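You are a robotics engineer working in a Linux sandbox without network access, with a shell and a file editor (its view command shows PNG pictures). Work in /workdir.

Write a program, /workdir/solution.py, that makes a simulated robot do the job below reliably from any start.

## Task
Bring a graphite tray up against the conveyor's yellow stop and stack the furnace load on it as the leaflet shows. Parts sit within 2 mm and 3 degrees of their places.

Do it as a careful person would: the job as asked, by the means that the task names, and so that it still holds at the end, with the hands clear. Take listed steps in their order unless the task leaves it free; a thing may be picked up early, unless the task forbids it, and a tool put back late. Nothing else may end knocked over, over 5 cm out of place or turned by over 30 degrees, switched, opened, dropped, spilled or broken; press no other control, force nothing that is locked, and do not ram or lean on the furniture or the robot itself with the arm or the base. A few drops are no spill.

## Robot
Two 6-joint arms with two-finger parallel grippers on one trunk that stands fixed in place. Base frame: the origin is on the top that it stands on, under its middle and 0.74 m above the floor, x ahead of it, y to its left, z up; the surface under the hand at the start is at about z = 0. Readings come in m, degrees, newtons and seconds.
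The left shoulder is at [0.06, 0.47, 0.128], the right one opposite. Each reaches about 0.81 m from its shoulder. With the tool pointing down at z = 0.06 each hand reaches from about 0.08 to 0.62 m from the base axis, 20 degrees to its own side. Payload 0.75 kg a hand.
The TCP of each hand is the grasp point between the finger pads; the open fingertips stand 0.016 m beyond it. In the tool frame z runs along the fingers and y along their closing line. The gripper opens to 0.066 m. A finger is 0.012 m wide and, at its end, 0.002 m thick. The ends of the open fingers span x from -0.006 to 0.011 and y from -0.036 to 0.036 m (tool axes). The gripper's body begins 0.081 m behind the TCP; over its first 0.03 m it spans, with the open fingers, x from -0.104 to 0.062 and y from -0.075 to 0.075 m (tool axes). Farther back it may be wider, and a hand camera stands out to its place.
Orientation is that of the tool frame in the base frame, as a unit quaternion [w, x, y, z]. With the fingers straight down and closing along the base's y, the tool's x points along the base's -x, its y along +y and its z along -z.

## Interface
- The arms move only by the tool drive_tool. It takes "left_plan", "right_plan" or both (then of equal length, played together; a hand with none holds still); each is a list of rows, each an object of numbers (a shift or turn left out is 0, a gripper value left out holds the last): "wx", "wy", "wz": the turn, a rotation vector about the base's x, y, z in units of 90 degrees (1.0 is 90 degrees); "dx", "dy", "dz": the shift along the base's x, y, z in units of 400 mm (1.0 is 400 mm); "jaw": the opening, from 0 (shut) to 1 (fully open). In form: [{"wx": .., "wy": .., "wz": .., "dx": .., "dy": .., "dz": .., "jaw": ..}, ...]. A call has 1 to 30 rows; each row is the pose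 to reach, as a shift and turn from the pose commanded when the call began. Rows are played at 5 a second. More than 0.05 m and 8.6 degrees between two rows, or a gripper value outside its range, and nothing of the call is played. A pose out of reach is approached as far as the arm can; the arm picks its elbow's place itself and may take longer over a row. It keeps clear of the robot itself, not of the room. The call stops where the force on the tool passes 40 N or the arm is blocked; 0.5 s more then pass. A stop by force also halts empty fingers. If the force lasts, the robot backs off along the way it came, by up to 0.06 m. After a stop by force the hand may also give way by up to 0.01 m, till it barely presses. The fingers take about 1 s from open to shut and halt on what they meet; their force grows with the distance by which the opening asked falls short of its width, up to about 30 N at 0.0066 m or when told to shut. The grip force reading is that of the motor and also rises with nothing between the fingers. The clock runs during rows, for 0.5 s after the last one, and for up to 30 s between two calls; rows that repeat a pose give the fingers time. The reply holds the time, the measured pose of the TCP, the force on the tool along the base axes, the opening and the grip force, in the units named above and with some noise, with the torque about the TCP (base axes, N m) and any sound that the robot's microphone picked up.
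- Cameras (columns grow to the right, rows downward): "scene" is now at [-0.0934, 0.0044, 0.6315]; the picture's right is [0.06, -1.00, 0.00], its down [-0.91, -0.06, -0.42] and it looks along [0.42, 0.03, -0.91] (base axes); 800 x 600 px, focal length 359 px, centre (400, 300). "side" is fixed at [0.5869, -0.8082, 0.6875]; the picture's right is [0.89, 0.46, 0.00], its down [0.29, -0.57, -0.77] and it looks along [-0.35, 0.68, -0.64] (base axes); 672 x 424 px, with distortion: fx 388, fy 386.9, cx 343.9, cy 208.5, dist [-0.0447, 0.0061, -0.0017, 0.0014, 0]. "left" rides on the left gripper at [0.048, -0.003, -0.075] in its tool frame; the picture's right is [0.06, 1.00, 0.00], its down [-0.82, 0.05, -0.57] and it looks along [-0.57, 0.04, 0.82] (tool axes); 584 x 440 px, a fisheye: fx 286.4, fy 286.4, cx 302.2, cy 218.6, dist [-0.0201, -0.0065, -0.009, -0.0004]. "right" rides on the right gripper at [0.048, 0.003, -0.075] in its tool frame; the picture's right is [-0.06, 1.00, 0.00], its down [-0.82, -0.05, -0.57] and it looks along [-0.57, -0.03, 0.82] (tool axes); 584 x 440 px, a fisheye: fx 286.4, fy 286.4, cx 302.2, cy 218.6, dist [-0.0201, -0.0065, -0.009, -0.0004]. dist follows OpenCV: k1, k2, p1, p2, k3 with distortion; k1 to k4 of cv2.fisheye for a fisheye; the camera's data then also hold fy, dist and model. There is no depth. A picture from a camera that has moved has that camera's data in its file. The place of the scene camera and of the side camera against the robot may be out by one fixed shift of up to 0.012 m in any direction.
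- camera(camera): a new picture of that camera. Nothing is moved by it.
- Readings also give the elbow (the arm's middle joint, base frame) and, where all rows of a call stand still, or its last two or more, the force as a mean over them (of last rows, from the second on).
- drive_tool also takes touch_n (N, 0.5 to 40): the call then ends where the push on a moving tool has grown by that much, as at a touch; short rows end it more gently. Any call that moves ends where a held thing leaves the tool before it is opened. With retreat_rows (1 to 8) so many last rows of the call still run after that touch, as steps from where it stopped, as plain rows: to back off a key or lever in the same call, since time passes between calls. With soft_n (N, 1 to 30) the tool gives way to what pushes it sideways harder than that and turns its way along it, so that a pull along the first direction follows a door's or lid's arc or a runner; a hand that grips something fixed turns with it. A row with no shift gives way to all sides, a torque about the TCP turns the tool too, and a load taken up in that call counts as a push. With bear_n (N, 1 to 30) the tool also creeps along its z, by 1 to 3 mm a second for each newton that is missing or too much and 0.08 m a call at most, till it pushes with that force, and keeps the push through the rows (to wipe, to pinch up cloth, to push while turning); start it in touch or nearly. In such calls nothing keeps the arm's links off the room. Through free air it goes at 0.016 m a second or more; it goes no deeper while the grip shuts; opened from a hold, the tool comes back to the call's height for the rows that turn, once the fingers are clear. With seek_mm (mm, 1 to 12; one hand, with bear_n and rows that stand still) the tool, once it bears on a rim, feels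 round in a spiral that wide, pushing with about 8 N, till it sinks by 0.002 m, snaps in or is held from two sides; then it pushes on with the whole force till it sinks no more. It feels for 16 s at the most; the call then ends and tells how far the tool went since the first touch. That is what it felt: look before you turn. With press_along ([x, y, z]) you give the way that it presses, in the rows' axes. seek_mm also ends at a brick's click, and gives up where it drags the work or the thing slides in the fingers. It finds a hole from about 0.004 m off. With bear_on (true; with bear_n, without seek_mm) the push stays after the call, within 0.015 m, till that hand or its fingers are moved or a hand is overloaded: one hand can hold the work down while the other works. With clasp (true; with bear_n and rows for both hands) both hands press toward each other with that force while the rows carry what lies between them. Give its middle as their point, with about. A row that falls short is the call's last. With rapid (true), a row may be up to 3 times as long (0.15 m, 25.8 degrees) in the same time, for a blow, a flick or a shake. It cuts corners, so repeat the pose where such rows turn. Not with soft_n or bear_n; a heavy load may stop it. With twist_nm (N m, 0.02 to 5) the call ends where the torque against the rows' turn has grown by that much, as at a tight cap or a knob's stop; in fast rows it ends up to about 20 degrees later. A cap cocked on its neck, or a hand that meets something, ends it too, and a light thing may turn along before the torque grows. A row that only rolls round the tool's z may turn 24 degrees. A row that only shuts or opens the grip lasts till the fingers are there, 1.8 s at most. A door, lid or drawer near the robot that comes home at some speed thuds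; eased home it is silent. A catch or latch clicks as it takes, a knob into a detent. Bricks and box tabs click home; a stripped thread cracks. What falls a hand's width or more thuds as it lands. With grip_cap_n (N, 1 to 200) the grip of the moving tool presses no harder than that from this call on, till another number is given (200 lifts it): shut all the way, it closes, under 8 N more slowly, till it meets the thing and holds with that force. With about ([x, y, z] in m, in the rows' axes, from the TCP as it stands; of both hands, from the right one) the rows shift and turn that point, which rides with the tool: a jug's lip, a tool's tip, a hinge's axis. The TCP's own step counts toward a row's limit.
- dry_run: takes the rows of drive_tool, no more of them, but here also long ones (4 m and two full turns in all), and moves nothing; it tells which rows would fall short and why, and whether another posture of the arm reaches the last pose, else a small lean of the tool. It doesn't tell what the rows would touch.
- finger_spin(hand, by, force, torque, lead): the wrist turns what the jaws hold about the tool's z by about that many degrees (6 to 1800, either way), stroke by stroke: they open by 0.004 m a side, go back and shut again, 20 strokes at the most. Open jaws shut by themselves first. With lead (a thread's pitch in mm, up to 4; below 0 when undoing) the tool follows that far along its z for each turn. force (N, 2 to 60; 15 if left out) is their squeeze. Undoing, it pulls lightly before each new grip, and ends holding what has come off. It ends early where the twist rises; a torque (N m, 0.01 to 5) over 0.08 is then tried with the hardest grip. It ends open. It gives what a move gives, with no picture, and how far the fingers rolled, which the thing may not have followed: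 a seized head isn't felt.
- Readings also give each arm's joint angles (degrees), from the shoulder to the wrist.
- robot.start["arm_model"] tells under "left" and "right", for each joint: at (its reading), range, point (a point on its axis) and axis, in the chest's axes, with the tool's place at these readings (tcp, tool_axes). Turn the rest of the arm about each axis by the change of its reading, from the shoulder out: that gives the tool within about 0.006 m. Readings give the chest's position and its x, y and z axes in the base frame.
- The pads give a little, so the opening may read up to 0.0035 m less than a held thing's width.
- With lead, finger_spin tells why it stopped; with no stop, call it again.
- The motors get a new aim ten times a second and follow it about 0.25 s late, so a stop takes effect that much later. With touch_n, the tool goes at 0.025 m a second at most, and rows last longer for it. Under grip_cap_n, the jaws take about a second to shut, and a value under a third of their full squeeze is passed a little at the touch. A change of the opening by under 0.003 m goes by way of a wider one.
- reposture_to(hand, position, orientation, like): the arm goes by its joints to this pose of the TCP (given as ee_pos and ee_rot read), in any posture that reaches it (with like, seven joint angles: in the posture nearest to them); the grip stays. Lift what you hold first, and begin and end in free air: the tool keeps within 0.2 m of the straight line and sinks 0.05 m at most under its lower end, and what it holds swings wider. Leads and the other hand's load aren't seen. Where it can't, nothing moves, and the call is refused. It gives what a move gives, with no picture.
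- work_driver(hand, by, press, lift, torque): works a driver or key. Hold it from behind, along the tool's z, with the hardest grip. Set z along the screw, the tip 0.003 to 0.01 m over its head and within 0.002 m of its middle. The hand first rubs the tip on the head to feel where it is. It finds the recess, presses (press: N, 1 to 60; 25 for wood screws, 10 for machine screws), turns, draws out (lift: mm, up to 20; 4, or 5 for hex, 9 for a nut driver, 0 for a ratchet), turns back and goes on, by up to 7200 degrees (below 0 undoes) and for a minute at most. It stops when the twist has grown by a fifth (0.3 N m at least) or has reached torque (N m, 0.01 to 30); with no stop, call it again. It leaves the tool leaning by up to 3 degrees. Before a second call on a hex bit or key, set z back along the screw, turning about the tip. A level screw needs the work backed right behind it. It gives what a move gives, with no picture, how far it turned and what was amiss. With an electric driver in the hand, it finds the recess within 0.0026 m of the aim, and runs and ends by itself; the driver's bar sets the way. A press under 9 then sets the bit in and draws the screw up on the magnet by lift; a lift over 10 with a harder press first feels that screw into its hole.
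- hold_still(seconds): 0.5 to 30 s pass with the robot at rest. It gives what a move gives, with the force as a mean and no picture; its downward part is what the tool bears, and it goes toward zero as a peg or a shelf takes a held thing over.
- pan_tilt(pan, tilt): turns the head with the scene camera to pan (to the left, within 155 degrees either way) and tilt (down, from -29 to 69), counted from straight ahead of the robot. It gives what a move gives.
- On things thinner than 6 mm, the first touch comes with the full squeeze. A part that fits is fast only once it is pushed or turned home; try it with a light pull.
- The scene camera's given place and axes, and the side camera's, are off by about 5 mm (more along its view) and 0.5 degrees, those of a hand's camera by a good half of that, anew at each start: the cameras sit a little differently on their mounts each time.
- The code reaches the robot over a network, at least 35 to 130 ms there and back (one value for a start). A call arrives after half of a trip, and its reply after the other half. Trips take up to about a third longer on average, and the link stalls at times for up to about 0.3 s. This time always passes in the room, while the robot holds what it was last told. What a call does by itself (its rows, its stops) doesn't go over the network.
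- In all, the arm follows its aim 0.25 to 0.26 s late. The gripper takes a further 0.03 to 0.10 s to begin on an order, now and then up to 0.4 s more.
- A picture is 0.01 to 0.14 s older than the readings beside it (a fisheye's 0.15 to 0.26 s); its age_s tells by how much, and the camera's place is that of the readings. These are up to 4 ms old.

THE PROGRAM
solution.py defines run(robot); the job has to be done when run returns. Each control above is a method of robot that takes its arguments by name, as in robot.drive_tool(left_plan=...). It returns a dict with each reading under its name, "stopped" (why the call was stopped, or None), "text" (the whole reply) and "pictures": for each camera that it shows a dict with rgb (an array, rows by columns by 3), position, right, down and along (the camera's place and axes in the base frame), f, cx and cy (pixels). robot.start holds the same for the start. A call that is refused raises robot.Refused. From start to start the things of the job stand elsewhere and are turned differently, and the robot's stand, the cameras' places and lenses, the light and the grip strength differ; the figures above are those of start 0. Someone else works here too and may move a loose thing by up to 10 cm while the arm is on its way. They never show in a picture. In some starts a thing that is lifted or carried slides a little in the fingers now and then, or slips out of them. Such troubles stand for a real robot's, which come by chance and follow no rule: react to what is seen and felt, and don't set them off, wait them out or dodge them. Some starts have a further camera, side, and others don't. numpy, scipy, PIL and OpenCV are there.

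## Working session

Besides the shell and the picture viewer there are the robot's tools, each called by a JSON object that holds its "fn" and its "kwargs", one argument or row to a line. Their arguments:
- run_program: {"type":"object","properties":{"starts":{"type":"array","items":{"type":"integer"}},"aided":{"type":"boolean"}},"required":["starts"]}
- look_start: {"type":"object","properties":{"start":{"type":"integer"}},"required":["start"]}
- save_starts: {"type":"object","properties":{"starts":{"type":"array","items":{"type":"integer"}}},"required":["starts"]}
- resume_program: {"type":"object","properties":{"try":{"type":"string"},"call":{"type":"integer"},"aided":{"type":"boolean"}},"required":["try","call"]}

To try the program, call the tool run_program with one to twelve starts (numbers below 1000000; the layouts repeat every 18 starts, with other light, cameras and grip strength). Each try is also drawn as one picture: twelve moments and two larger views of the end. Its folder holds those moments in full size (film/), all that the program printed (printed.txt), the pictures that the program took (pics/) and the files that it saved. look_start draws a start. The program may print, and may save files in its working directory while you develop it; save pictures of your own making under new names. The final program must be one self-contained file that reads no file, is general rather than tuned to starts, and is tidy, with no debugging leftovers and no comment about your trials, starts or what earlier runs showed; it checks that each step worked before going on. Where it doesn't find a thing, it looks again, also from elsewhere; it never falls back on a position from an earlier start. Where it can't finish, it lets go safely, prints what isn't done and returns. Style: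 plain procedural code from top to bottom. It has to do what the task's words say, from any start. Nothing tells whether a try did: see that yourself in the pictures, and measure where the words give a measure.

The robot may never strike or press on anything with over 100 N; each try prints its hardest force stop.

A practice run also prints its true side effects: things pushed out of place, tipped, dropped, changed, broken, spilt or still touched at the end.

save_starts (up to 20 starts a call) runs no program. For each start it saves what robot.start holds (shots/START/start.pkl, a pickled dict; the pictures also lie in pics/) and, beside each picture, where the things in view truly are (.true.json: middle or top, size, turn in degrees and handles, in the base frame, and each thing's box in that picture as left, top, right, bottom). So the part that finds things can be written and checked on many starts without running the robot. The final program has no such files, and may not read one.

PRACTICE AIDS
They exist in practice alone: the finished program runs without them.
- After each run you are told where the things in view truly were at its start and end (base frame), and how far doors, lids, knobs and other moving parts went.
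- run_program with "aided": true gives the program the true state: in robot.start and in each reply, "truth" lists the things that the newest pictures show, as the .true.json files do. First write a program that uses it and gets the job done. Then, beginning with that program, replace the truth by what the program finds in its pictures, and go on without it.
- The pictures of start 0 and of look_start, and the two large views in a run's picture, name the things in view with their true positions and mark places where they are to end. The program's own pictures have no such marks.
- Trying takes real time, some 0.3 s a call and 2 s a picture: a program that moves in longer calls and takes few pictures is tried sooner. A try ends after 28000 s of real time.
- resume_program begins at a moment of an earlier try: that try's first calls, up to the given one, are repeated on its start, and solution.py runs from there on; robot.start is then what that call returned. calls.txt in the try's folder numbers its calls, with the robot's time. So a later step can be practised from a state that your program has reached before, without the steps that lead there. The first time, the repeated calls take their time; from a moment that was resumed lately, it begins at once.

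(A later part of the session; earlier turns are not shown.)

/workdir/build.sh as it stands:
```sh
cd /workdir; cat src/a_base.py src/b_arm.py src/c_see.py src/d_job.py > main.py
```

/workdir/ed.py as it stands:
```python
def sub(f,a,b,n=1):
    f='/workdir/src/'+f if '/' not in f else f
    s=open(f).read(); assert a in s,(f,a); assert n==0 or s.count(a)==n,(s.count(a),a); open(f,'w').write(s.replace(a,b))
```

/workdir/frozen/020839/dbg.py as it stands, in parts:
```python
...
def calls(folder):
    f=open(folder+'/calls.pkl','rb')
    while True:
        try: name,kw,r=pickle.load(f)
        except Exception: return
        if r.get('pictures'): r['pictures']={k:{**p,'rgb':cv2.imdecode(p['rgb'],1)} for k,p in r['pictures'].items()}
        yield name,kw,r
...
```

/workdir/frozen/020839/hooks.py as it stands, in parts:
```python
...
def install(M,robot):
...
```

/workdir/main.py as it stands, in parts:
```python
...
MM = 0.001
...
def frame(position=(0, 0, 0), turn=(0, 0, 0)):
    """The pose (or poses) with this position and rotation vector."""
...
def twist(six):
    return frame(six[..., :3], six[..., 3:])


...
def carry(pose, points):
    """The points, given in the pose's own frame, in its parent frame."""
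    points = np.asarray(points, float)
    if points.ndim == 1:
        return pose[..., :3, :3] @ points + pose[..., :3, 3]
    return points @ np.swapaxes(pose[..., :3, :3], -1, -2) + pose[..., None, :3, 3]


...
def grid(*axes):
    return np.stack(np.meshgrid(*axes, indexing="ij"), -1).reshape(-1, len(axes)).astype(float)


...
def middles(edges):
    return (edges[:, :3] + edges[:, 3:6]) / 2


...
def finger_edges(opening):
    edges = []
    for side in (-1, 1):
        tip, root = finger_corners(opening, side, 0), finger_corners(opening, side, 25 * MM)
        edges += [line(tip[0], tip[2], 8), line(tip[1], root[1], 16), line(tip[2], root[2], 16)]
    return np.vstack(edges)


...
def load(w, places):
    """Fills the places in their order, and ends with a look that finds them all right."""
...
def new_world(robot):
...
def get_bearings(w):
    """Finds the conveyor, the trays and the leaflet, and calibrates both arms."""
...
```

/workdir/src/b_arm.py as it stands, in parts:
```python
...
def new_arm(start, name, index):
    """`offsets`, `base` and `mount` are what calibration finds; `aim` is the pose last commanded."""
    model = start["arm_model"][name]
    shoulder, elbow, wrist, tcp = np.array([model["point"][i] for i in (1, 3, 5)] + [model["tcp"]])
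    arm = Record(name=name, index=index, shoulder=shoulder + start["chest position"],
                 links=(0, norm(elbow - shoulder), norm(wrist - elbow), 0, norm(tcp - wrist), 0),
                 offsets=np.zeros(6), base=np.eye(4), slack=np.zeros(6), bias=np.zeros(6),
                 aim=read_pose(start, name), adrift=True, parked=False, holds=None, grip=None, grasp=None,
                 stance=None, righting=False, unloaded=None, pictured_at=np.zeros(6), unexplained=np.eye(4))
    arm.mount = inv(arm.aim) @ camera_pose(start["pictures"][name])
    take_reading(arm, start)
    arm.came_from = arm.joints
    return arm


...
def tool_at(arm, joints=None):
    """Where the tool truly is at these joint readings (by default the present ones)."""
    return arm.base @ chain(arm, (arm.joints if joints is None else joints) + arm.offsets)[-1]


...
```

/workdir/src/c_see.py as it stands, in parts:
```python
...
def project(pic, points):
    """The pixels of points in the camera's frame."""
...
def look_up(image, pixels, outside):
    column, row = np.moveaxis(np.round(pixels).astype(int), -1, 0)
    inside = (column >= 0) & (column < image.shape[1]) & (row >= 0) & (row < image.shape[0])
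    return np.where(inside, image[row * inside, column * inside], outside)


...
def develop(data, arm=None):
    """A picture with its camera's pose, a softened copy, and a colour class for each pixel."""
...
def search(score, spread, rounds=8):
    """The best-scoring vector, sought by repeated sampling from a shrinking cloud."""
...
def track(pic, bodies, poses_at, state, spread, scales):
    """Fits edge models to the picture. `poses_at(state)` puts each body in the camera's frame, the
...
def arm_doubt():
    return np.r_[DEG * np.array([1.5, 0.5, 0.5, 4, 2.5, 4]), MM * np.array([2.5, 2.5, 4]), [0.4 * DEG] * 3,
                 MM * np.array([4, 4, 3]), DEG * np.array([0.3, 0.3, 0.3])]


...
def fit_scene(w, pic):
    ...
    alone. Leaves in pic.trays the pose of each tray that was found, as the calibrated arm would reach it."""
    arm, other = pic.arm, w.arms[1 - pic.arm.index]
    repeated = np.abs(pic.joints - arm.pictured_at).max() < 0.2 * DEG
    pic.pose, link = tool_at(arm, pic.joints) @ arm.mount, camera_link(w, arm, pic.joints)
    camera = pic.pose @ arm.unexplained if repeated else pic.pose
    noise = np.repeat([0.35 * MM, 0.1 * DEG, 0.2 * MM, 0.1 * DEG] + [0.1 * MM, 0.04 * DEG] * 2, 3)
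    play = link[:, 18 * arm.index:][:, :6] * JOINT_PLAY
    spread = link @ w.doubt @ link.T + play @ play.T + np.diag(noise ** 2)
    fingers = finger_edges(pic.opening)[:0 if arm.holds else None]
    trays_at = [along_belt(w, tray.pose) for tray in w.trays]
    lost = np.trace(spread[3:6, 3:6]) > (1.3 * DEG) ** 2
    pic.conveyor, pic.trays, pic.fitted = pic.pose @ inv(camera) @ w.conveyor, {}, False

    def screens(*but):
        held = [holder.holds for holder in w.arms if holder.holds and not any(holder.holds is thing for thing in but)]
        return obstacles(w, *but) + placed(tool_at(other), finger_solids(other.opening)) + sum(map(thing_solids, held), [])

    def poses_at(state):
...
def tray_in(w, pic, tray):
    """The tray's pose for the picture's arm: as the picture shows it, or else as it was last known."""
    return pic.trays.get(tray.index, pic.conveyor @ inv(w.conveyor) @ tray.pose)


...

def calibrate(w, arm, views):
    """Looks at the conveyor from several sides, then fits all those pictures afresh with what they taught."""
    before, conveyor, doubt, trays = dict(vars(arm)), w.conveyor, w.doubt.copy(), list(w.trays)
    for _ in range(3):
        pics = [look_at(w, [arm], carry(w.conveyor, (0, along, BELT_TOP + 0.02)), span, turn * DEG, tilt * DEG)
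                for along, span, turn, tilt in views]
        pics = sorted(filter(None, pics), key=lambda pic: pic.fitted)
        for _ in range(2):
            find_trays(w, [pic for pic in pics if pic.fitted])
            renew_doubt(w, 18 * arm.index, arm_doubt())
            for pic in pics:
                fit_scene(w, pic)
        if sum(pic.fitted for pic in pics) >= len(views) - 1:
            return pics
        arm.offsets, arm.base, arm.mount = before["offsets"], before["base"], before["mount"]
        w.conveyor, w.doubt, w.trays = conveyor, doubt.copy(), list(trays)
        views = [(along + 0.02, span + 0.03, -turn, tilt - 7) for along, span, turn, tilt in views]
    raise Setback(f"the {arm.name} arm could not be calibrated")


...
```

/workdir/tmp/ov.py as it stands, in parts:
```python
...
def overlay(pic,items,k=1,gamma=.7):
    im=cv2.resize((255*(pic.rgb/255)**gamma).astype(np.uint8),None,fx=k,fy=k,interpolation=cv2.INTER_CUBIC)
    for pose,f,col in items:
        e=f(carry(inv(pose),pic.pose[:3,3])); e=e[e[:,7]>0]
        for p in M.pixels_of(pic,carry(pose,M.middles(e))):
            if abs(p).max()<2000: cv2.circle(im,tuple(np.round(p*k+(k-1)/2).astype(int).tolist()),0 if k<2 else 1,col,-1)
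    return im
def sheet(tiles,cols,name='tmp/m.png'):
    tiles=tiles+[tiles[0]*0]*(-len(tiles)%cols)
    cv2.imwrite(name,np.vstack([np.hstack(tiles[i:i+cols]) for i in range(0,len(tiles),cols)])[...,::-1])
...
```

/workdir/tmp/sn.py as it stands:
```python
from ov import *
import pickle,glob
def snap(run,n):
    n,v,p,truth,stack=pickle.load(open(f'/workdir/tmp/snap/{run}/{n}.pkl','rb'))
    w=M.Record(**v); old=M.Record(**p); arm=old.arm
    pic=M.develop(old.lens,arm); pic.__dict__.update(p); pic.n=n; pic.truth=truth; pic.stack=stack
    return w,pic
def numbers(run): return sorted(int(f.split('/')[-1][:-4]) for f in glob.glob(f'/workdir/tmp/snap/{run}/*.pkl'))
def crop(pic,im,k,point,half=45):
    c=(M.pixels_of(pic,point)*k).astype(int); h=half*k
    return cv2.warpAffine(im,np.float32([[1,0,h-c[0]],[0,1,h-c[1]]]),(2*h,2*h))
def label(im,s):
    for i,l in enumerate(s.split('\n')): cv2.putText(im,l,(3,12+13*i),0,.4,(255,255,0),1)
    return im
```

```bash
cd /workdir; grep -n "photo right" runs/016_start38/log.txt | head -12 | cut -c1-200; grep -h "CAL" runs/01[56]_*/log.txt | cut -c1-200; cat > tmp/v4.py <<'EOF'
from sn import *
tiles=[]
for a in sys.argv[1:]:
    run,n=a.split(':'); w,pic=snap(run,int(n))
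    items=[(pic.conveyor,M.conveyor_edges,(255,0,0)),(M.tool_at(pic.arm,pic.joints),lambda e:M.finger_edges(pic.opening),(0,255,0))]+[(M.tray_in(w,pic,t),M.tray_edges,(0,255,255)) for t in w.trays[:1]]
    tiles.append(label(overlay(pic,items,1),a))
sheet(tiles,2)
EOF
python3 tmp/v4.py 016_start38:18 016_start38:20 016_start38:22 016_start38:24 016_start38:128 016_start38:132
```

```text
17:[18 45s] photo right True off [ 0.2  0.4 -0.4] [0.97 0.59 0.69] [245  75  29] {}
19:[20 49s] photo right True off [ 0.6  0.9 -0.5] [0.87 0.49 0.76] [324  75  89] {1: (([  0.34, 208.07,  52.88]), ([-0.  ,  0.04,  0.97]))}
21:[22 54s] photo right True off [-2.4  0.8  1.7] [0.73 0.48 0.8 ] [250  75 168] {1: (([  0.76, 208.83,  53.24]), ([-0.1 ,  0.02,  1.04]))}
23:[24 58s] photo right True off [-0.4 -5.2 -0.9] [0.95 0.51 0.84] [213  75  52] {1: (([  0.37, 208.04,  52.84]), ([0.01, 0.02, 0.99]))}
26:[26 66s] photo right False off  [0.46 0.64] [179  75] {}
29:[28 72s] photo right False off  [0.99 0.52] [29 75] {}
32:[30 76s] photo right True off [ 0.3 -2.6 -0.2] [0.99 0.54] [64 75] {}
35:[32 81s] photo right False off  [0.94 0.6 ] [34 75] {}
38:[34 87s] photo right False off  [0.99 0.52] [ 5 75] {}
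41:[36 92s] photo right False off  [0.51 0.51] [37 75] {}
44:[38 96s] photo right True off [-1.  -0.3  0. ] [0.94 0.51 0.9 ] [104  75  74] {1: (([  0.53, 208.42,  52.95]), ([-0.01,  0.07,  0.94]))}
49:[40 105s] photo right True off [3.3 5.1 0.2] [0.96 0.58 0.91] [238  75 150] {1: (([  0.47, 208.45,  52.97]), ([-0.01,  0.07,  0.93]))}
[20 34s] CAL left [94, 89, 95, 96, 93] [-2.26  0.07 -0.69  0.1  -2.18 -5.94] mount [ 43.75  -5.06 -76.5 ] base [-0.92  2.98 -2.57] [ 0.02  0.33 -0.08]
[29 58s] CAL right [93, 93, 93, 95] [ 1.1   0.36 -0.59 -6.77  0.2  -3.11] mount [ 44.89   4.96 -77.48] base [-6.49  4.51 -4.4 ] [0.05 0.41 0.05]
[15 33s] CAL left [96, 91, 96, 97, 95] [-0.34  0.14 -0.29 -2.8  -2.43 -2.33] mount [ 44.8   -0.35 -78.02] base [-2.49  1.11 -2.84] [ 0.02 -0.04 -0.01]
[24 57s] CAL right [96, 93, 92, 93] [-1.2   0.01  0.43  2.51 -1.64 -6.98] mount [ 41.27   3.6  -78.82] base [-1.81 -4.14 -1.14] [-0.12 -0.06 -0.05]
[18 29s] CAL left [95, 91, 94, 95, 93] [ 1.23  0.57 -0.35 -1.43  2.37 -0.71] mount [ 43.99  -0.64 -78.8 ] base [-0.96 -0.37 -2.9 ] [-0.2  -0.35  0.04]
[27 53s] CAL right [85, 91, 88, 93] [ 1.08  0.16  0.3  -2.47  0.01  2.06] mount [ 43.97   1.17 -77.84] base [ 1.19 -2.59 -0.97] [0.25 0.16 0.05]
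[15 28s] CAL left [95, 87, 96, 96, 94] [ 0.06  0.23  0.1   1.8   0.86 -1.16] mount [ 48.7   -4.51 -82.58] base [-1.68 -0.82 -1.79] [0.01 0.04 0.  ]
[24 53s] CAL right [96, 91, 93, 95] [-1.64  0.49 -0.97  3.45  1.73 -4.64] mount [ 50.24   4.92 -82.86] base [ 0.11 -2.92 -1.99] [ 0.21  0.37 -0.04]
[18 32s] CAL left [97, 94, 96, 97, 94] [ 0.93  0.23 -0.7  -0.69  3.54  2.89] mount [ 48.66  -5.43 -82.35] base [-2.69 -2.45 -4.07] [-0.04  0.29  0.04]
[27 56s] CAL right [95, 94, 92, 94] [ 1.98 -0.02 -0.13 -3.28 -1.26  5.78] mount [ 43.06   0.51 -78.17] base [-0.59 -2.12 -3.76] [0.3  0.48 0.09]
[15 34s] CAL left [91, 90, 94, 94, 91] [ 1.07  0.31 -0.16 -2.13 -0.04  0.85] mount [ 45.33  -3.09 -77.  ] base [-2.75 -0.67 -1.34] [-0.36  0.1   0.04]
[24 58s] CAL right [96, 87, 73, 91] [ 2.33 -0.31  2.15  0.41 -3.52  8.6 ] mount [ 49.13   2.26 -92.35] base [  5.59 -11.08  -7.6 ] [-0.4  -0.19  0.1 ]
[15 30s] CAL left [93, 91, 96, 97, 95] [ 0.36  0.74 -0.3   2.43 -0.38  0.52] mount [ 46.45  -2.85 -78.82] base [-0.63  0.41 -1.79] [ 0.06 -0.23  0.02]
[24 55s] CAL right [94, 94, 91, 92] [-0.3  -0.09 -0.48 -1.06  0.33 -3.91] mount [ 47.02   1.71 -78.25] base [ 1.06  3.31 -4.47] [0.08 0.44 0.02]
[15 33s] CAL left [96, 91, 96, 97, 95] [-0.64  0.   -0.17 -2.83 -2.38 -2.36] mount [ 44.82  -0.41 -78.07] base [-2.52  1.34 -3.18] [ 0.04 -0.07 -0.02]
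[24 56s] CAL right [94, 94, 92, 96] [-1.23  0.37 -0.22  2.75 -1.14 -7.08] mount [ 40.99   4.76 -78.41] base [-2.49 -4.53 -2.36] [ 0.09  0.03 -0.02]
[18 29s] CAL left [95, 91, 94, 95, 93] [ 1.21  0.62 -0.18 -1.42  2.27 -0.75] mount [ 43.98  -0.74 -78.69] base [-0.34 -0.42 -2.67] [-0.35 -0.4   0.04]
[27 53s] CAL right [87, 91, 86, 93] [ 0.97  0.06  0.3  -2.52  0.06  1.89] mount [ 43.98   1.1  -77.8 ] base [ 1.16 -1.72 -1.32] [0.24 0.19 0.04]
[15 28s] CAL left [95, 87, 96, 96, 94] [ 0.07  0.2  -0.05  1.77  1.03 -1.2 ] mount [ 48.74  -4.52 -82.52] base [-1.61 -0.82 -2.29] [0.03 0.12 0.  ]
[24 52s] CAL right [96, 92, 92, 95] [-1.22  0.07  0.02  3.32  1.13 -4.01] mount [ 50.4    4.44 -83.39] base [ 1.41 -3.32 -0.9 ] [ 0.23  0.37 -0.04]
```

View /workdir/tmp/m.png

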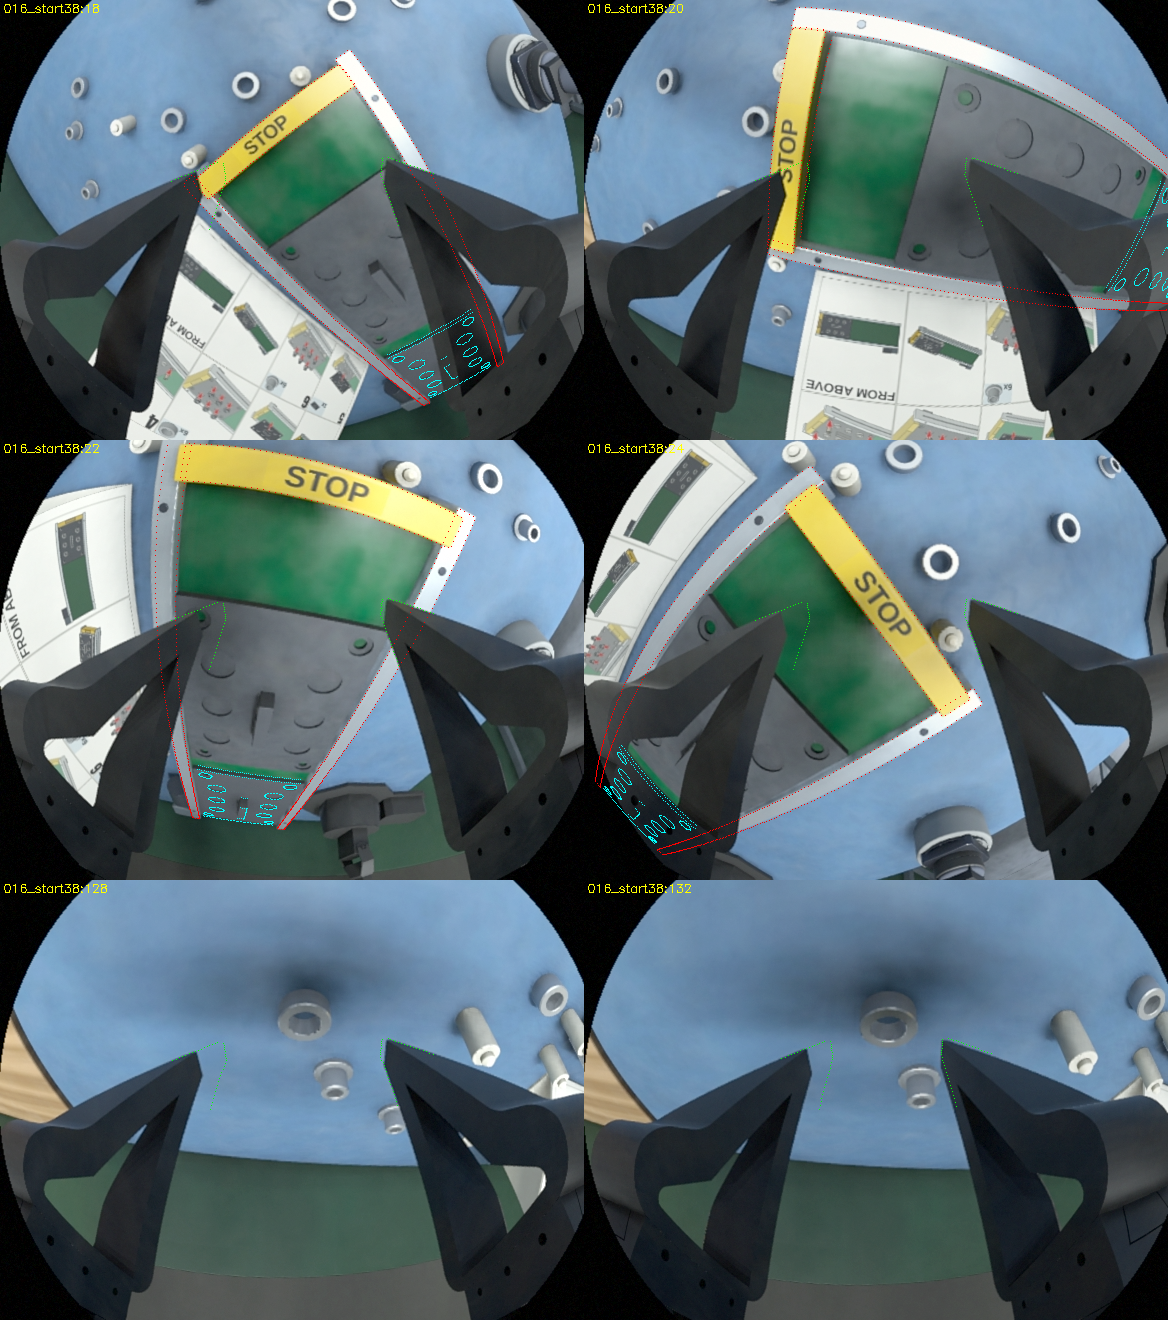

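```bash
cd /workdir; ls shots | tr '\n' ' '; cat > tmp/t_fing.py <<'EOF'
from ov import *
import pickle,glob,time
def fingers(pic,arm):
    edges,spread=M.finger_edges(pic.opening),np.diag(M.arm_doubt()[6:12]**2)
    fits=[M.track(pic,[edges],lambda s:[inv(arm.mount@M.twist(s))],np.r_[s0,0,0,0],spread,[3,2,1.3]) for s0 in M.grid(*[MM*np.array([-6,-2,2,6])]*2,MM*np.array([-8,0,8]))]
    fits=[M.track(pic,[edges],lambda s:[inv(arm.mount@M.twist(s))],f[0],spread,[2,1.3,.9]) for f in fits]
    fits.sort(key=lambda f:-f[2][0]/f[3][0])
    other=[f for f in fits if norm(f[0][:3]-fits[0][0][:3])>2*MM]
    return fits[0][0],fits[0][2][0]/fits[0][3][0],other[0][2][0]/other[0][3][0] if other else 0,len(fits)-len(other)
starts=[(f.split('/')[1],pickle.load(open(f,'rb'))) for f in sorted(glob.glob('shots/*/start.pkl'),key=lambda f:int(f.split('/')[1]))]
starts+=[(s,next(dbg.calls(f'runs/016_start{s}'))[2]) for s in (37,38,39,40,41,43)]
for s,st in starts:
    out=[]
    for i,n in enumerate(('left','right')):
        arm=M.new_arm(st,n,i); pic=M.develop(st['pictures'][n],arm); t=time.time()
        x,m,m2,c=fingers(pic,arm)
        out.append(f"{(arm.mount@M.twist(x))[:3,3].round(4)*1000} {m:.2f} {m2:.2f} {c} {time.time()-t:.1f}s")
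    print(s,*out,sep=' | ')
EOF
cd /workdir && python3 tmp/t_fing.py
```

```text
0 1 10 11 12 13 14 15 16 17 18 19 2 20 21 22 23 24 25 26 27 28 29 3 30 31 32 33 34 35 4 5 6 7 8 9 0 | [ 42.3  -1.5 -74.6] 0.62 0.62 1 0.7s | [ 46.4   4.5 -78.5] 0.71 0.67 2 0.8s
1 | [ 49.1  -5.  -80.5] 0.73 0.72 3 0.6s | [ 46.2   3.1 -77.1] 0.76 0.71 2 0.6s
2 | [ 44.4  -6.2 -71.3] 0.62 0.59 1 0.5s | [ 43.    1.7 -75.8] 0.78 0.66 3 0.6s
3 | [ 42.7  -2.8 -75.4] 0.71 0.64 3 0.6s | [ 46.   7. -78.] 0.76 0.69 4 0.5s
4 | [ 50.7   0.9 -81.2] 0.73 0.71 3 0.5s | [ 46.1   4.7 -77. ] 0.76 0.65 3 0.6s
5 | [ 40.6  -8.1 -69. ] 0.64 0.60 1 0.5s | [ 43.4   1.6 -71.4] 0.73 0.64 2 0.5s
6 | [ 45.7  -1.8 -77.3] 0.73 0.67 2 0.5s | [ 43.8   1.9 -75.3] 0.79 0.73 4 0.6s
7 | [ 47.6  -2.1 -82.1] 0.70 0.63 4 0.6s | [ 43.1  -0.2 -72.7] 0.73 0.72 1 0.6s
8 | [ 40.6  -3.5 -69.4] 0.66 0.63 2 0.7s | [ 45.7   4.3 -85.4] 0.79 0.72 1 0.6s
9 | [ 42.   -0.3 -73.8] 0.67 0.54 2 0.5s | [ 47.7   1.7 -76.7] 0.73 0.72 2 0.5s
10 | [ 44.7   0.3 -71.7] 0.75 0.75 1 0.5s | [ 46.6   2.6 -77.5] 0.80 0.74 2 0.5s
11 | [ 44.6  -2.3 -76. ] 0.71 0.71 3 0.5s | [ 43.4   0.5 -81.2] 0.75 0.65 1 0.5s
12 | [ 47.4  -1.5 -87. ] 0.78 0.74 2 0.5s | [ 47.1   4.7 -78.7] 0.78 0.76 3 0.5s
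13 | [ 43.6  -3.9 -80.4] 0.63 0.62 2 0.5s | [ 46.9   3.8 -76.5] 0.74 0.70 3 0.6s
14 | [ 51.6  -4.7 -83.2] 0.72 0.71 1 0.7s | [ 45.8   6.  -79.9] 0.74 0.73 2 0.5s
15 | [ 47.   -3.9 -81.2] 0.73 0.73 3 0.6s | [ 43.1   5.9 -77.2] 0.74 0.71 2 0.5s
16 | [ 49.   -2.5 -84.4] 0.67 0.65 2 0.8s | [ 47.1   4.  -80.9] 0.74 0.73 3 0.8s
17 | [ 52.1  -3.  -81.6] 0.68 0.67 3 0.8s | [ 45.5   3.9 -73.2] 0.80 0.69 2 0.8s
18 | [ 48.3  -2.3 -82.8] 0.71 0.67 2 0.9s | [ 45.2   3.2 -76. ] 0.73 0.68 2 0.9s
19 | [ 46.9  -5.1 -78.8] 0.76 0.68 2 0.8s | [ 46.8   0.5 -78.5] 0.76 0.72 3 0.6s
20 | [ 44.3  -7.5 -68.7] 0.74 0.71 1 0.7s | [ 45.4   2.7 -75.4] 0.76 0.63 2 0.6s
21 | [ 51.5  -3.7 -83.3] 0.75 0.74 2 0.6s | [ 47.    1.7 -83.2] 0.73 0.68 2 0.5s
22 | [ 46.1  -1.7 -82.9] 0.70 0.66 3 0.5s | [ 45.3  -0.6 -78. ] 0.72 0.67 2 0.6s
23 | [ 44.8   4.2 -72.7] 0.66 0.66 1 0.8s | [ 45.4   1.4 -75.2] 0.70 0.66 3 0.6s
24 | [ 49.9  -1.6 -86.4] 0.78 0.77 2 0.5s | [ 44.9  -2.3 -69.3] 0.77 0.75 1 0.5s
25 | [ 44.9  -2.4 -81.9] 0.77 0.69 2 0.6s | [ 44.4   4.6 -80.3] 0.72 0.70 2 0.5s
26 | [ 39.2  -4.8 -75.2] 0.75 0.65 1 0.6s | [ 48.3   0.7 -81.5] 0.74 0.68 3 0.8s
27 | [ 44.4  -3.2 -77.9] 0.63 0.57 4 0.5s | [ 46.4   2.3 -81.2] 0.76 0.74 3 0.5s
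28 | [ 42.5   2.9 -72.8] 0.77 0.76 1 0.5s | [ 45.9   6.6 -80.3] 0.73 0.72 2 0.5s
29 | [ 47.1  -3.2 -81.6] 0.70 0.67 3 0.5s | [ 45.9   1.8 -80.2] 0.72 0.68 2 0.5s
30 | [ 46.   -3.3 -81.6] 0.79 0.73 2 0.5s | [ 44.6   4.5 -78.5] 0.77 0.67 4 0.7s
31 | [ 40.   -5.5 -66.4] 0.68 0.66 1 0.8s | [ 40.9   0.7 -77.3] 0.71 0.67 1 0.7s
32 | [ 45.   -2.3 -74.5] 0.73 0.72 1 0.5s | [ 43.    3.  -79.3] 0.76 0.64 2 0.7s
33 | [ 43.7  -1.4 -76. ] 0.74 0.73 3 0.9s | [ 42.5  -2.9 -69.1] 0.73 0.73 1 0.9s
34 | [ 48.8  -6.8 -82.5] 0.65 0.62 1 0.9s | [ 45.8   3.2 -74.7] 0.75 0.63 2 0.7s
35 | [ 46.2  -1.8 -74.2] 0.71 0.66 3 0.9s | [ 43.6   0.6 -74.9] 0.76 0.72 2 0.8s
37 | [ 50.   -4.7 -78.5] 0.63 0.62 2 0.6s | [ 43.2   0.6 -77.5] 0.78 0.75 2 0.8s
38 | [ 41.4  -8.1 -65.6] 0.57 0.57 1 0.9s | [ 45.    6.5 -75.3] 0.81 0.65 2 0.7s
39 | [ 46.2  -2.5 -78.8] 0.65 0.64 2 0.5s | [ 46.8   0.2 -77.7] 0.76 0.63 4 0.5s
40 | [ 45.3  -3.  -76. ] 0.65 0.63 1 0.6s | [ 40.9   4.8 -78.1] 0.76 0.73 1 0.8s
41 | [ 44.6  -3.3 -77.2] 0.65 0.64 1 0.5s | [ 44.   -0.1 -77.5] 0.78 0.74 2 0.6s
43 | [ 49.5  -6.  -80.7] 0.69 0.65 1 0.6s | [ 49.7   5.3 -82.6] 0.84 0.67 3 0.5s
```

```bash
cd /workdir; cat > tmp/e6.py <<'EOF'
import sys; sys.path.insert(0,'/workdir')
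from ed import sub
sub('c_see.py','''def calibrate(w, arm, views):''','''def find_fingers(arm, pics):
    """Shifts the camera on its mount until the fingers' outline is darker inside than outside."""
    light = np.log(np.mean([pic.soft.sum(2) for pic in pics], 0) + 30)
    edges = finger_edges(pics[0].opening)
    starts, ends = (project(pics[0], carry(inv(arm.mount), points)).reshape(2, -1, 2) for points in (edges[:, :3], edges[:, 3:6]))
    outward = (ends - starts)[..., ::-1] * (1, -1)
    outward *= (outward * (starts - starts.mean(1, keepdims=True))).sum(2, keepdims=True)
    outward = (outward / norm(outward, axis=2, keepdims=True)).reshape(-1, 2)

    def contrast(shifts):
        pixels = project(pics[0], carry(inv(arm.mount @ frame(shifts)), middles(edges)))
        steps = [look_up(light, pixels + width * outward, 0) - look_up(light, pixels - width * outward, 0) for width in (1.5, 4, 9)]
        return np.clip(steps, -0.3, 0.3).sum((0, -1))

    arm.mount = arm.mount @ frame(max((search(contrast, np.eye(3) * (5 * MM) ** 2, 10) for _ in range(3)), key=contrast))
    arm.fingers_found = True


def calibrate(w, arm, views):''')
sub('c_see.py','''        pics = sorted(filter(None, pics), key=lambda pic: pic.fitted)
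        for _ in range(2):''','''        pics = sorted(filter(None, pics), key=lambda pic: pic.fitted)
        if pics:
            find_fingers(arm, pics)
        for _ in range(2):''')
sub('c_see.py','''        arm.offsets, arm.base, arm.mount = before["offsets"], before["base"], before["mount"]
''','''        arm.offsets, arm.base, arm.mount, arm.fingers_found = before["offsets"], before["base"], before["mount"], False
''')
sub('c_see.py','''    fingers = finger_edges(pic.opening)[:0 if arm.holds else None]
''','''    fingers = finger_edges(pic.opening)[:None if arm.fingers_found and not arm.holds else 0]
''')
sub('b_arm.py','''stance=None, righting=False, unloaded=None, pictured_at=np.zeros(6), unexplained=np.eye(4))''','''stance=None, righting=False, unloaded=None, fingers_found=False, pictured_at=np.zeros(6), unexplained=np.eye(4))''')
EOF
python3 tmp/e6.py; sh build.sh; cat > tmp/t_fing.py <<'EOF'
from ov import *
import pickle,glob,time,re,os
for run in sorted(glob.glob('runs/01[1256]_*')):
    it=dbg.calls(run); st=next(it)[2]; P={'left':[],'right':[]}; arms={n:M.new_arm(st,n,i) for i,n in enumerate(P)}
    for k,(n,kw,r) in enumerate(it):
        if k>34: break
        if n=='camera' and kw['camera'] in P: P[kw['camera']].append(r['pictures'][kw['camera']])
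    cal=re.findall(r'CAL (\w+).*mount (\[.*?\])',open(run+'/log.txt').read())
    out=[]
    for n,arm in arms.items():
        m0=arm.mount; res=[]
        for pics in ([M.develop(d,arm) for d in P[n][:5 if n=='left' else 4]],[M.develop(st['pictures'][n],arm)]):
            t=time.time(); M.find_fingers(arm,pics); res.append(arm.mount[:3,3].round(4)*1000); arm.mount=m0
        out.append(f"{res[0]} {res[1]} cal {dict(cal).get(n)}")
    print(run[5:],*out,f'{time.time()-t:.1f}',sep=' | ')
EOF
python3 tmp/t_fing.py
```

```text
011_start1 | [ 49.3  -5.  -78.7] [ 49.3  -4.8 -78.5] cal [ 49.3   -4.64 -81.47] | [ 45.5   3.7 -74.5] [ 45.8   3.5 -74.6] cal [ 46.33   3.38 -76.94] | 0.1
011_start4 | [ 51.    1.4 -79.2] [ 50.8   1.3 -79.4] cal [ 50.85   0.96 -81.02] | [ 45.9   3.9 -73.9] [ 46.    3.9 -73.8] cal [ 46.48   3.72 -77.03] | 0.1
011_start5 | [ 44.6  -2.8 -78.2] [ 40.8  -5.2 -71.2] cal [ 44.54  -3.43 -81.37] | [ 43.2   1.6 -69.5] [ 43.2   1.5 -69.1] cal [ 43.53   3.01 -72.1 ] | 0.1
012_start36 | [ 43.2  -5.2 -74.4] [ 51.8  -1.1 -86.5] cal [ 43.79  -4.65 -76.7 ] | [ 44.2   4.3 -75.1] [ 44.4   4.2 -75.5] cal [ 44.93   4.73 -77.72] | 0.3
012_start40 | [ 44.6  -0.3 -75.5] [ 46.7  -0.3 -73.8] cal [ 44.79  -0.08 -77.81] | [ 40.4   3.9 -75.6] [ 40.3   4.  -76.2] cal [ 41.21   4.44 -78.5 ] | 0.1
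012_start41 | [ 43.6  -1.  -76.3] [ 40.   -3.6 -69.3] cal [ 43.96  -0.6  -78.63] | [ 43.3   1.  -74.5] [ 43.6   0.7 -75.7] cal [ 43.91   1.08 -77.75] | 0.2
012_start43 | [ 48.5  -4.3 -79.8] [ 48.7  -4.  -81.8] cal [ 48.68  -4.47 -82.65] | [ 49.9   5.  -80.3] [ 50.4   4.3 -83.8] cal [ 50.28   4.56 -83.46] | 0.2
015_start36 | [ 43.1  -5.3 -74.2] [ 51.5  -1.2 -86. ] cal [ 43.75  -5.06 -76.5 ] | [ 44.2   4.3 -75.1] [ 44.4   4.2 -75.5] cal [ 44.89   4.96 -77.48] | 0.2
015_start40 | [ 44.6  -0.2 -75.4] [ 46.7  -0.3 -73.9] cal [ 44.8   -0.35 -78.02] | [ 40.4   3.9 -75.6] [ 40.3   4.1 -76.2] cal [ 41.27   3.6  -78.82] | 0.2
015_start41 | [ 43.7  -1.  -76.4] [ 40.   -3.5 -69.2] cal [ 43.99  -0.64 -78.8 ] | [ 43.3   1.  -74.7] [ 43.6   0.7 -75.5] cal [ 43.97   1.17 -77.84] | 0.2
015_start43 | [ 48.5  -4.3 -79.7] [ 48.7  -3.9 -81.8] cal [ 48.7   -4.51 -82.58] | [ 50.    5.  -80.7] [ 50.4   4.3 -83.7] cal [ 50.24   4.92 -82.86] | 0.1
016_start37 | [ 48.3  -4.5 -79.1] [ 48.3  -4.5 -80.3] cal [ 48.66  -5.43 -82.35] | [ 43.    0.  -74.9] [ 43.    0.1 -74.5] cal [ 43.06   0.51 -78.17] | 0.1
016_start38 | [ 45.1  -3.2 -74.3] [ 46.8  -3.8 -70.4] cal [ 45.33  -3.09 -77.  ] | [ 44.9   7.  -72.1] [ 44.9   7.  -72.2] cal [ 49.13   2.26 -92.35] | 0.1
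016_start39 | [ 45.8  -3.1 -76.3] [ 45.9  -3.1 -76.5] cal [ 46.45  -2.85 -78.82] | [ 46.9   0.9 -75.5] [ 46.7   1.  -75.6] cal [ 47.02   1.71 -78.25] | 0.2
016_start40 | [ 44.6  -0.2 -75.4] [ 46.7  -0.3 -73.9] cal [ 44.82  -0.41 -78.07] | [ 40.4   4.  -75.9] [ 40.3   4.1 -76.2] cal [ 40.99   4.76 -78.41] | 0.3
016_start41 | [ 43.7  -1.  -76.3] [ 40.   -3.6 -69.2] cal [ 43.98  -0.74 -78.69] | [ 43.4   1.  -74.5] [ 43.6   0.7 -75.6] cal [ 43.98   1.1  -77.8 ] | 0.3
016_start43 | [ 48.6  -4.3 -79.7] [ 48.8  -4.  -81.8] cal [ 48.74  -4.52 -82.52] | [ 49.9   4.9 -80.4] [ 50.4   4.3 -83.8] cal [ 50.4    4.44 -83.39] | 0.3
```

```bash
cd /workdir; cat > tmp/t_cal.py <<'EOF'
from ov import *
import glob,re,io,contextlib
class Loose:
    class Refused(Exception): pass
    def __init__(s,run):
        it=dbg.calls(run); s.start=next(it)[2]; s.C=[]
        for k,c in enumerate(it):
            if k>45: break
            s.C.append(c)
        s.i=0; s.n=0; s.t=0; s.truth=None
    def nxt(s): return next(j for j in range(s.i,len(s.C)) if s.C[j][0]=='camera')
    def camera(s,camera):
        j=s.nxt(); s.i=j+1; assert s.C[j][1]['camera']==camera; return s.C[j][2]
    def drive_tool(s,**k): return s.C[s.nxt()][2]
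    reposture_to=drive_tool
for run in sys.argv[1:]:
    importlib.reload(M); r=Loose(run); hooks.install(M,r); out=io.StringIO()
    with contextlib.redirect_stdout(out):
        w=M.new_world(r); oc=M.calibrate; res=[]
        def cal(w,arm,v):
            p=oc(w,arm,v); res.append([(int(100*q.matched[1]/q.shown[1])) for q in p]); return p
        M.calibrate=cal
        M.get_bearings(w)
    old=[l for l in open(run+'/log.txt') if 'CAL' in l]
    print(run,res)
    for a,b in zip(old,[l for l in out.getvalue().split('\n') if 'CAL' in l]): print('  old',a[a.index('CAL')+4:].strip()); print('  new',b[b.index('CAL')+4:])
EOF
python3 tmp/t_cal.py runs/016_start*
```

```text
Traceback (most recent call last):
  File "/workdir/tmp/t_cal.py", line 23, in <module>
    M.get_bearings(w)
    ~~~~~~~~~~~~~~^^^
  File "/workdir/main.py", line 1956, in get_bearings
    park(w, arm)
    ~~~~^^^^^^^^
  File "/workdir/main.py", line 608, in park
    travel(w, arm, parking(arm), None if arm.holds else FULL_OPENING)
    ~~~~~~^^^^^^^^^^^^^^^^^^^^^^^^^^^^^^^^^^^^^^^^^^^^^^^^^^^^^^^^^^^
  File "/workdir/hooks.py", line 11, in g
    r=f(*a,**k)
  File "/workdir/main.py", line 598, in travel
    take_up_aim(w, arm)
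    ~~~~~~~~~~~^^^^^^^^
  File "/workdir/main.py", line 512, in take_up_aim
    take_reading(arm, w.robot.reposture_to(hand=arm.name, position=arm.aim[:3, 3].tolist(), orientation=[real, x, y, z],
    ~~~~~~~~~~~~^^^^^^^^^^^^^^^^^^^^^^^^^^^^^^^^^^^^^^^^^^^^^^^^^^^^^^^^^^^^^^^^^^^^^^^^^^^^^^^^^^^^^^^^^^^^^^^^^^^^^^^^
  File "/workdir/main.py", line 451, in take_reading
    arm.joints = unchain(arm, read_pose(reading, arm.name))
                              ~~~~~~~~~^^^^^^^^^^^^^^^^^^^
  File "/workdir/main.py", line 374, in read_pose
    w, x, y, z = reading[name + "_ee_rot"]
                 ~~~~~~~^^^^^^^^^^^^^^^^^^
KeyError: 'left_ee_rot'
```

```bash
cd /workdir; sed -i 's/def drive_tool(s,\*\*k): return s.C\[s.nxt()\]\[2\]/def drive_tool(s,**k): return next(s.C[j][2] for j in range(s.nxt(),-1,-1) if s.C[j][0]!="camera")/' tmp/t_cal.py; python3 tmp/t_cal.py runs/016_start*
```

```text
runs/016_start37 [[83, 78, 75, 69, 79], [77, 75, 72, 70]]
  old left [97, 94, 96, 97, 94] [ 0.93  0.23 -0.7  -0.69  3.54  2.89] mount [ 48.66  -5.43 -82.35] base [-2.69 -2.45 -4.07] [-0.04  0.29  0.04]
  new left [96, 94, 96, 97, 94] [ 1.12  0.22 -0.65 -0.65  3.5   2.88] mount [ 48.69  -5.39 -82.35] base [-2.   -1.83 -3.87] [-0.04  0.3   0.05]
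  old right [95, 94, 92, 94] [ 1.98 -0.02 -0.13 -3.28 -1.26  5.78] mount [ 43.06   0.51 -78.17] base [-0.59 -2.12 -3.76] [0.3  0.48 0.09]
  new right [95, 93, 92, 94] [ 1.99 -0.03  0.01 -3.29 -1.38  5.84] mount [ 43.07   0.44 -78.17] base [ 0.02 -1.56 -3.09] [0.3  0.48 0.09]
runs/016_start38 [[82, 75, 77, 68, 75], [76, 70, 72, 68]]
  old left [91, 90, 94, 94, 91] [ 1.07  0.31 -0.16 -2.13 -0.04  0.85] mount [ 45.33  -3.09 -77.  ] base [-2.75 -0.67 -1.34] [-0.36  0.1   0.04]
  new left [91, 90, 95, 94, 91] [ 0.96  0.27 -0.1  -2.09 -0.08  0.83] mount [ 45.35  -3.05 -76.99] base [-2.66 -0.3  -1.16] [-0.34  0.12  0.04]
  old right [96, 87, 73, 91] [ 2.33 -0.31  2.15  0.41 -3.52  8.6 ] mount [ 49.13   2.26 -92.35] base [  5.59 -11.08  -7.6 ] [-0.4  -0.19  0.1 ]
  new right [96, 86, 94, 95] [ 0.2   0.21 -0.3  -0.9  -1.15  3.34] mount [ 45.2    7.57 -75.06] base [-0.89 -1.72 -2.25] [0.14 0.44 0.03]
runs/016_start39 [[80, 80, 80, 73, 79], [79, 72, 70, 70]]
  old left [93, 91, 96, 97, 95] [ 0.36  0.74 -0.3   2.43 -0.38  0.52] mount [ 46.45  -2.85 -78.82] base [-0.63  0.41 -1.79] [ 0.06 -0.23  0.02]
  new left [93, 92, 96, 97, 95] [ 0.27  0.7  -0.28  2.48 -0.4   0.51] mount [ 46.47  -2.82 -78.79] base [ 0.23  1.03 -1.68] [ 0.07 -0.19  0.02]
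  old right [94, 94, 91, 92] [-0.3  -0.09 -0.48 -1.06  0.33 -3.91] mount [ 47.02   1.71 -78.25] base [ 1.06  3.31 -4.47] [0.08 0.44 0.02]
  new right [94, 94, 91, 92] [-0.27 -0.04 -0.29 -1.07  0.13 -3.73] mount [ 47.09   1.56 -78.27] base [ 1.08  3.44 -3.43] [0.09 0.38 0.01]
runs/016_start40 [[77, 67, 82, 75, 79], [75, 70, 71, 70]]
  old left [96, 91, 96, 97, 95] [-0.64  0.   -0.17 -2.83 -2.38 -2.36] mount [ 44.82  -0.41 -78.07] base [-2.52  1.34 -3.18] [ 0.04 -0.07 -0.02]
  new left [96, 91, 97, 97, 95] [-0.34 -0.05 -0.03 -2.77 -2.47 -2.38] mount [ 44.87  -0.36 -77.99] base [-1.95  1.79 -2.56] [ 0.06 -0.03 -0.01]
  old right [94, 94, 92, 96] [-1.23  0.37 -0.22  2.75 -1.14 -7.08] mount [ 40.99   4.76 -78.41] base [-2.49 -4.53 -2.36] [ 0.09  0.03 -0.02]
  new right [94, 94, 92, 96] [-1.21  0.38 -0.24  2.75 -1.14 -7.06] mount [ 41.01   4.79 -78.39] base [-2.26 -4.25 -2.08] [ 0.07  0.04 -0.03]
runs/016_start41 [[81, 72, 78, 72, 77], [75, 68, 67, 72]]
  old left [95, 91, 94, 95, 93] [ 1.21  0.62 -0.18 -1.42  2.27 -0.75] mount [ 43.98  -0.74 -78.69] base [-0.34 -0.42 -2.67] [-0.35 -0.4   0.04]
  new left [95, 91, 94, 95, 93] [ 1.13  0.59 -0.08 -1.65  2.05 -0.69] mount [ 43.98  -1.24 -79.04] base [ 0.26  0.33 -1.83] [-0.28 -0.29  0.04]
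  old right [87, 91, 86, 93] [ 0.97  0.06  0.3  -2.52  0.06  1.89] mount [ 43.98   1.1  -77.8 ] base [ 1.16 -1.72 -1.32] [0.24 0.19 0.04]
  new right [87, 91, 87, 93] [ 0.93  0.04  0.33 -2.54  0.05  1.88] mount [ 43.99   1.06 -77.77] base [ 0.83 -1.64 -1.26] [0.23 0.2  0.04]
runs/016_start43 [[77, 77, 79, 72, 78], [78, 70, 65, 72]]
  old left [95, 87, 96, 96, 94] [ 0.07  0.2  -0.05  1.77  1.03 -1.2 ] mount [ 48.74  -4.52 -82.52] base [-1.61 -0.82 -2.29] [0.03 0.12 0.  ]
  new left [95, 87, 96, 96, 94] [ 0.16  0.17 -0.03  1.81  1.01 -1.21] mount [ 48.77  -4.54 -82.46] base [-0.58 -0.7  -2.05] [0.05 0.17 0.01]
  old right [96, 92, 92, 95] [-1.22  0.07  0.02  3.32  1.13 -4.01] mount [ 50.4    4.44 -83.39] base [ 1.41 -3.32 -0.9 ] [ 0.23  0.37 -0.04]
  new right [96, 93, 92, 95] [-1.21  0.1   0.1   3.31  1.04 -3.95] mount [ 50.41   4.41 -83.41] base [ 2.11 -3.39 -0.36] [ 0.23  0.36 -0.04]
```

```bash
cd /workdir; awk '/^\[8[7-9] |^\[9[0-9] |^\[1[01][0-9] |^\[12[0-2] |^Setback/' runs/016_start39/log.txt | cut -c1-210 | head -70
```

```text
[87 187s] photo right True off [2.4 3.8 2.5] [0.96 0.73 0.81] [228  77 154] {0: (([ -1.37, 122.74,  52.46]), ([-0.18,  0.22, -0.02]))}
[87 187s] SIGHT [-1.37  0.24 -0.54] [-0.18  0.22 -0.02] tool [308.15  95.43 113.54] F [-0.2, -1.3, -4.0] ([298, 29, 60], 0, -90.0)
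[87 187s] PICK right ring(270,-354,6 lean 0 to -56) ([265, -355, 7], 0, -149.0)
[88 194s] travel left [340.1 470.1 220. ] q [  1. -94.  96.  -2.  88.  -0.] miss [ 0.26 -0.31 -0.11 -0.03  0.03  0.26]
[89 200s] travel right [ 247.27 -367.     66.28] q [  28. -116.  147.    3.   34.   -0.] miss [ 0.25 -0.11  0.32 -0.49  0.17  0.64]
[90 200s] photo right False off  [0.96 0.8 ] [ 1 77] {}
[90 200s] parts 16 bbbbbbpppprrrrrr
[92 205s] settle 1 miss [-0.82 -0.98 -3.29] bias [ 0.03 -0.32 -0.37  0.06  0.15 -0.  ]
[93 205s] photo right False off  [0.  0.8] [ 0 77] {}
[93 205s]   last look 1.00 0.77 [-0.03 -0.17  0.11]
[94 208s] descend miss [-2.21 -0.14  1.19] [-0.23  0.7   0.32] tilt 25
Setback: the right hand missed the ring.
[97 214s] RECOVERED 16
[97 214s] PICK right ring(226,-156,6 lean 0 to 123) ([220, -157, 7], 0, -163.0)
[98 220s] travel right [ 212.6  -178.31   65.99] q [ 64. -89. 127.  -3.  27.  10.] miss [-0.28  0.28  0.03  0.54  0.36 -0.85]
[99 220s] photo right True off [ 0.4 -0.2 -0.3] [0.89 0.82 0.87] [170  77  81] {0: (([ -1.25, 122.63,  52.46]), ([-0.18,  0.19,  0.02]))}
[99 220s] parts 16 bbbbbbpppprrrrrr
[102 227s] settle 2 miss [-0.76 -0.46 -0.96] bias [ 0.01 -0.62 -0.34 -0.18  0.    0.18]
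[103 227s] photo right True off [ 0.4  0.5 -0.2] [0.85 0.78 0.79] [117  77  77] {0: (([ -1.17, 122.56,  52.53]), ([-0.18,  0.18,  0.05]))}
[103 227s]   last look 1.00 0.75 [ 0.09  0.06 -0.26]
[104 230s] descend miss [ 0.01 -1.64  1.39] [-0.19  0.03 -0.41] tilt 25
Setback: the right hand missed the ring.
[107 236s] RECOVERED 16
[107 236s] PICK right ring(244,-218,8 lean 0 to 56) ([241, -219, 7], 0, -96.0)
[108 241s] travel right [ 231.07 -241.02   68.29] q [ 51. -98. 135.   9.  29. -12.] miss [-0.21  0.07  0.1   0.28 -0.32 -0.35]
[109 241s] photo right True off [ 0.2 -0.3  0. ] [0.88 0.77 0.89] [138  77  19] {}
[109 241s] parts 16 bbbbbbpppprrrrrr
[112 249s] settle 2 miss [-0.07  0.42  0.39] bias [-0.24 -0.51 -0.37  0.39  0.02 -0.5 ]
[113 249s] photo right True off [ 0.7 -0.3  0.2] [0.88 0.79] [113  77] {}
[113 249s]   last look 1.00 0.81 [-0.1  -0.92  0.8 ]
[115 253s] descend miss [-0.01 -0.07  1.24] [-0.11  0.31  0.3 ] tilt 25
[116 254s] CLOSED ring 27.9 grip [ 5.89  0.   22.95] [-0.42  0.   -0.91]
[118 257s] photo right True off [ 0.3 -0.2 -0. ] [0.9 0. ] [83  0] {}
[118 257s] inhand True [ 4.42 -0.1  25.14] [-23.96   0.44] grasp [ 5.89  0.   22.95]
[119 262s] travel right [347.16  81.62 108.83] q [ 61. -39.  44.   4.  61.  -4.] miss [-0.04  0.88 -0.59  0.08  0.48 -0.23]
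[120 262s] photo right True off [-0.   0.1 -0.8] [0.9  0.   0.84] [140   0 146] {0: (([ -1.32, 123.12,  52.73]), ([-0.14,  0.2 , -0.14]))}
[120 262s] inhand True [ 4.71 -0.14 24.62] [-24.41   0.47] grasp [ 5.89  0.   22.95]
Setback: the ring has been moved.
```

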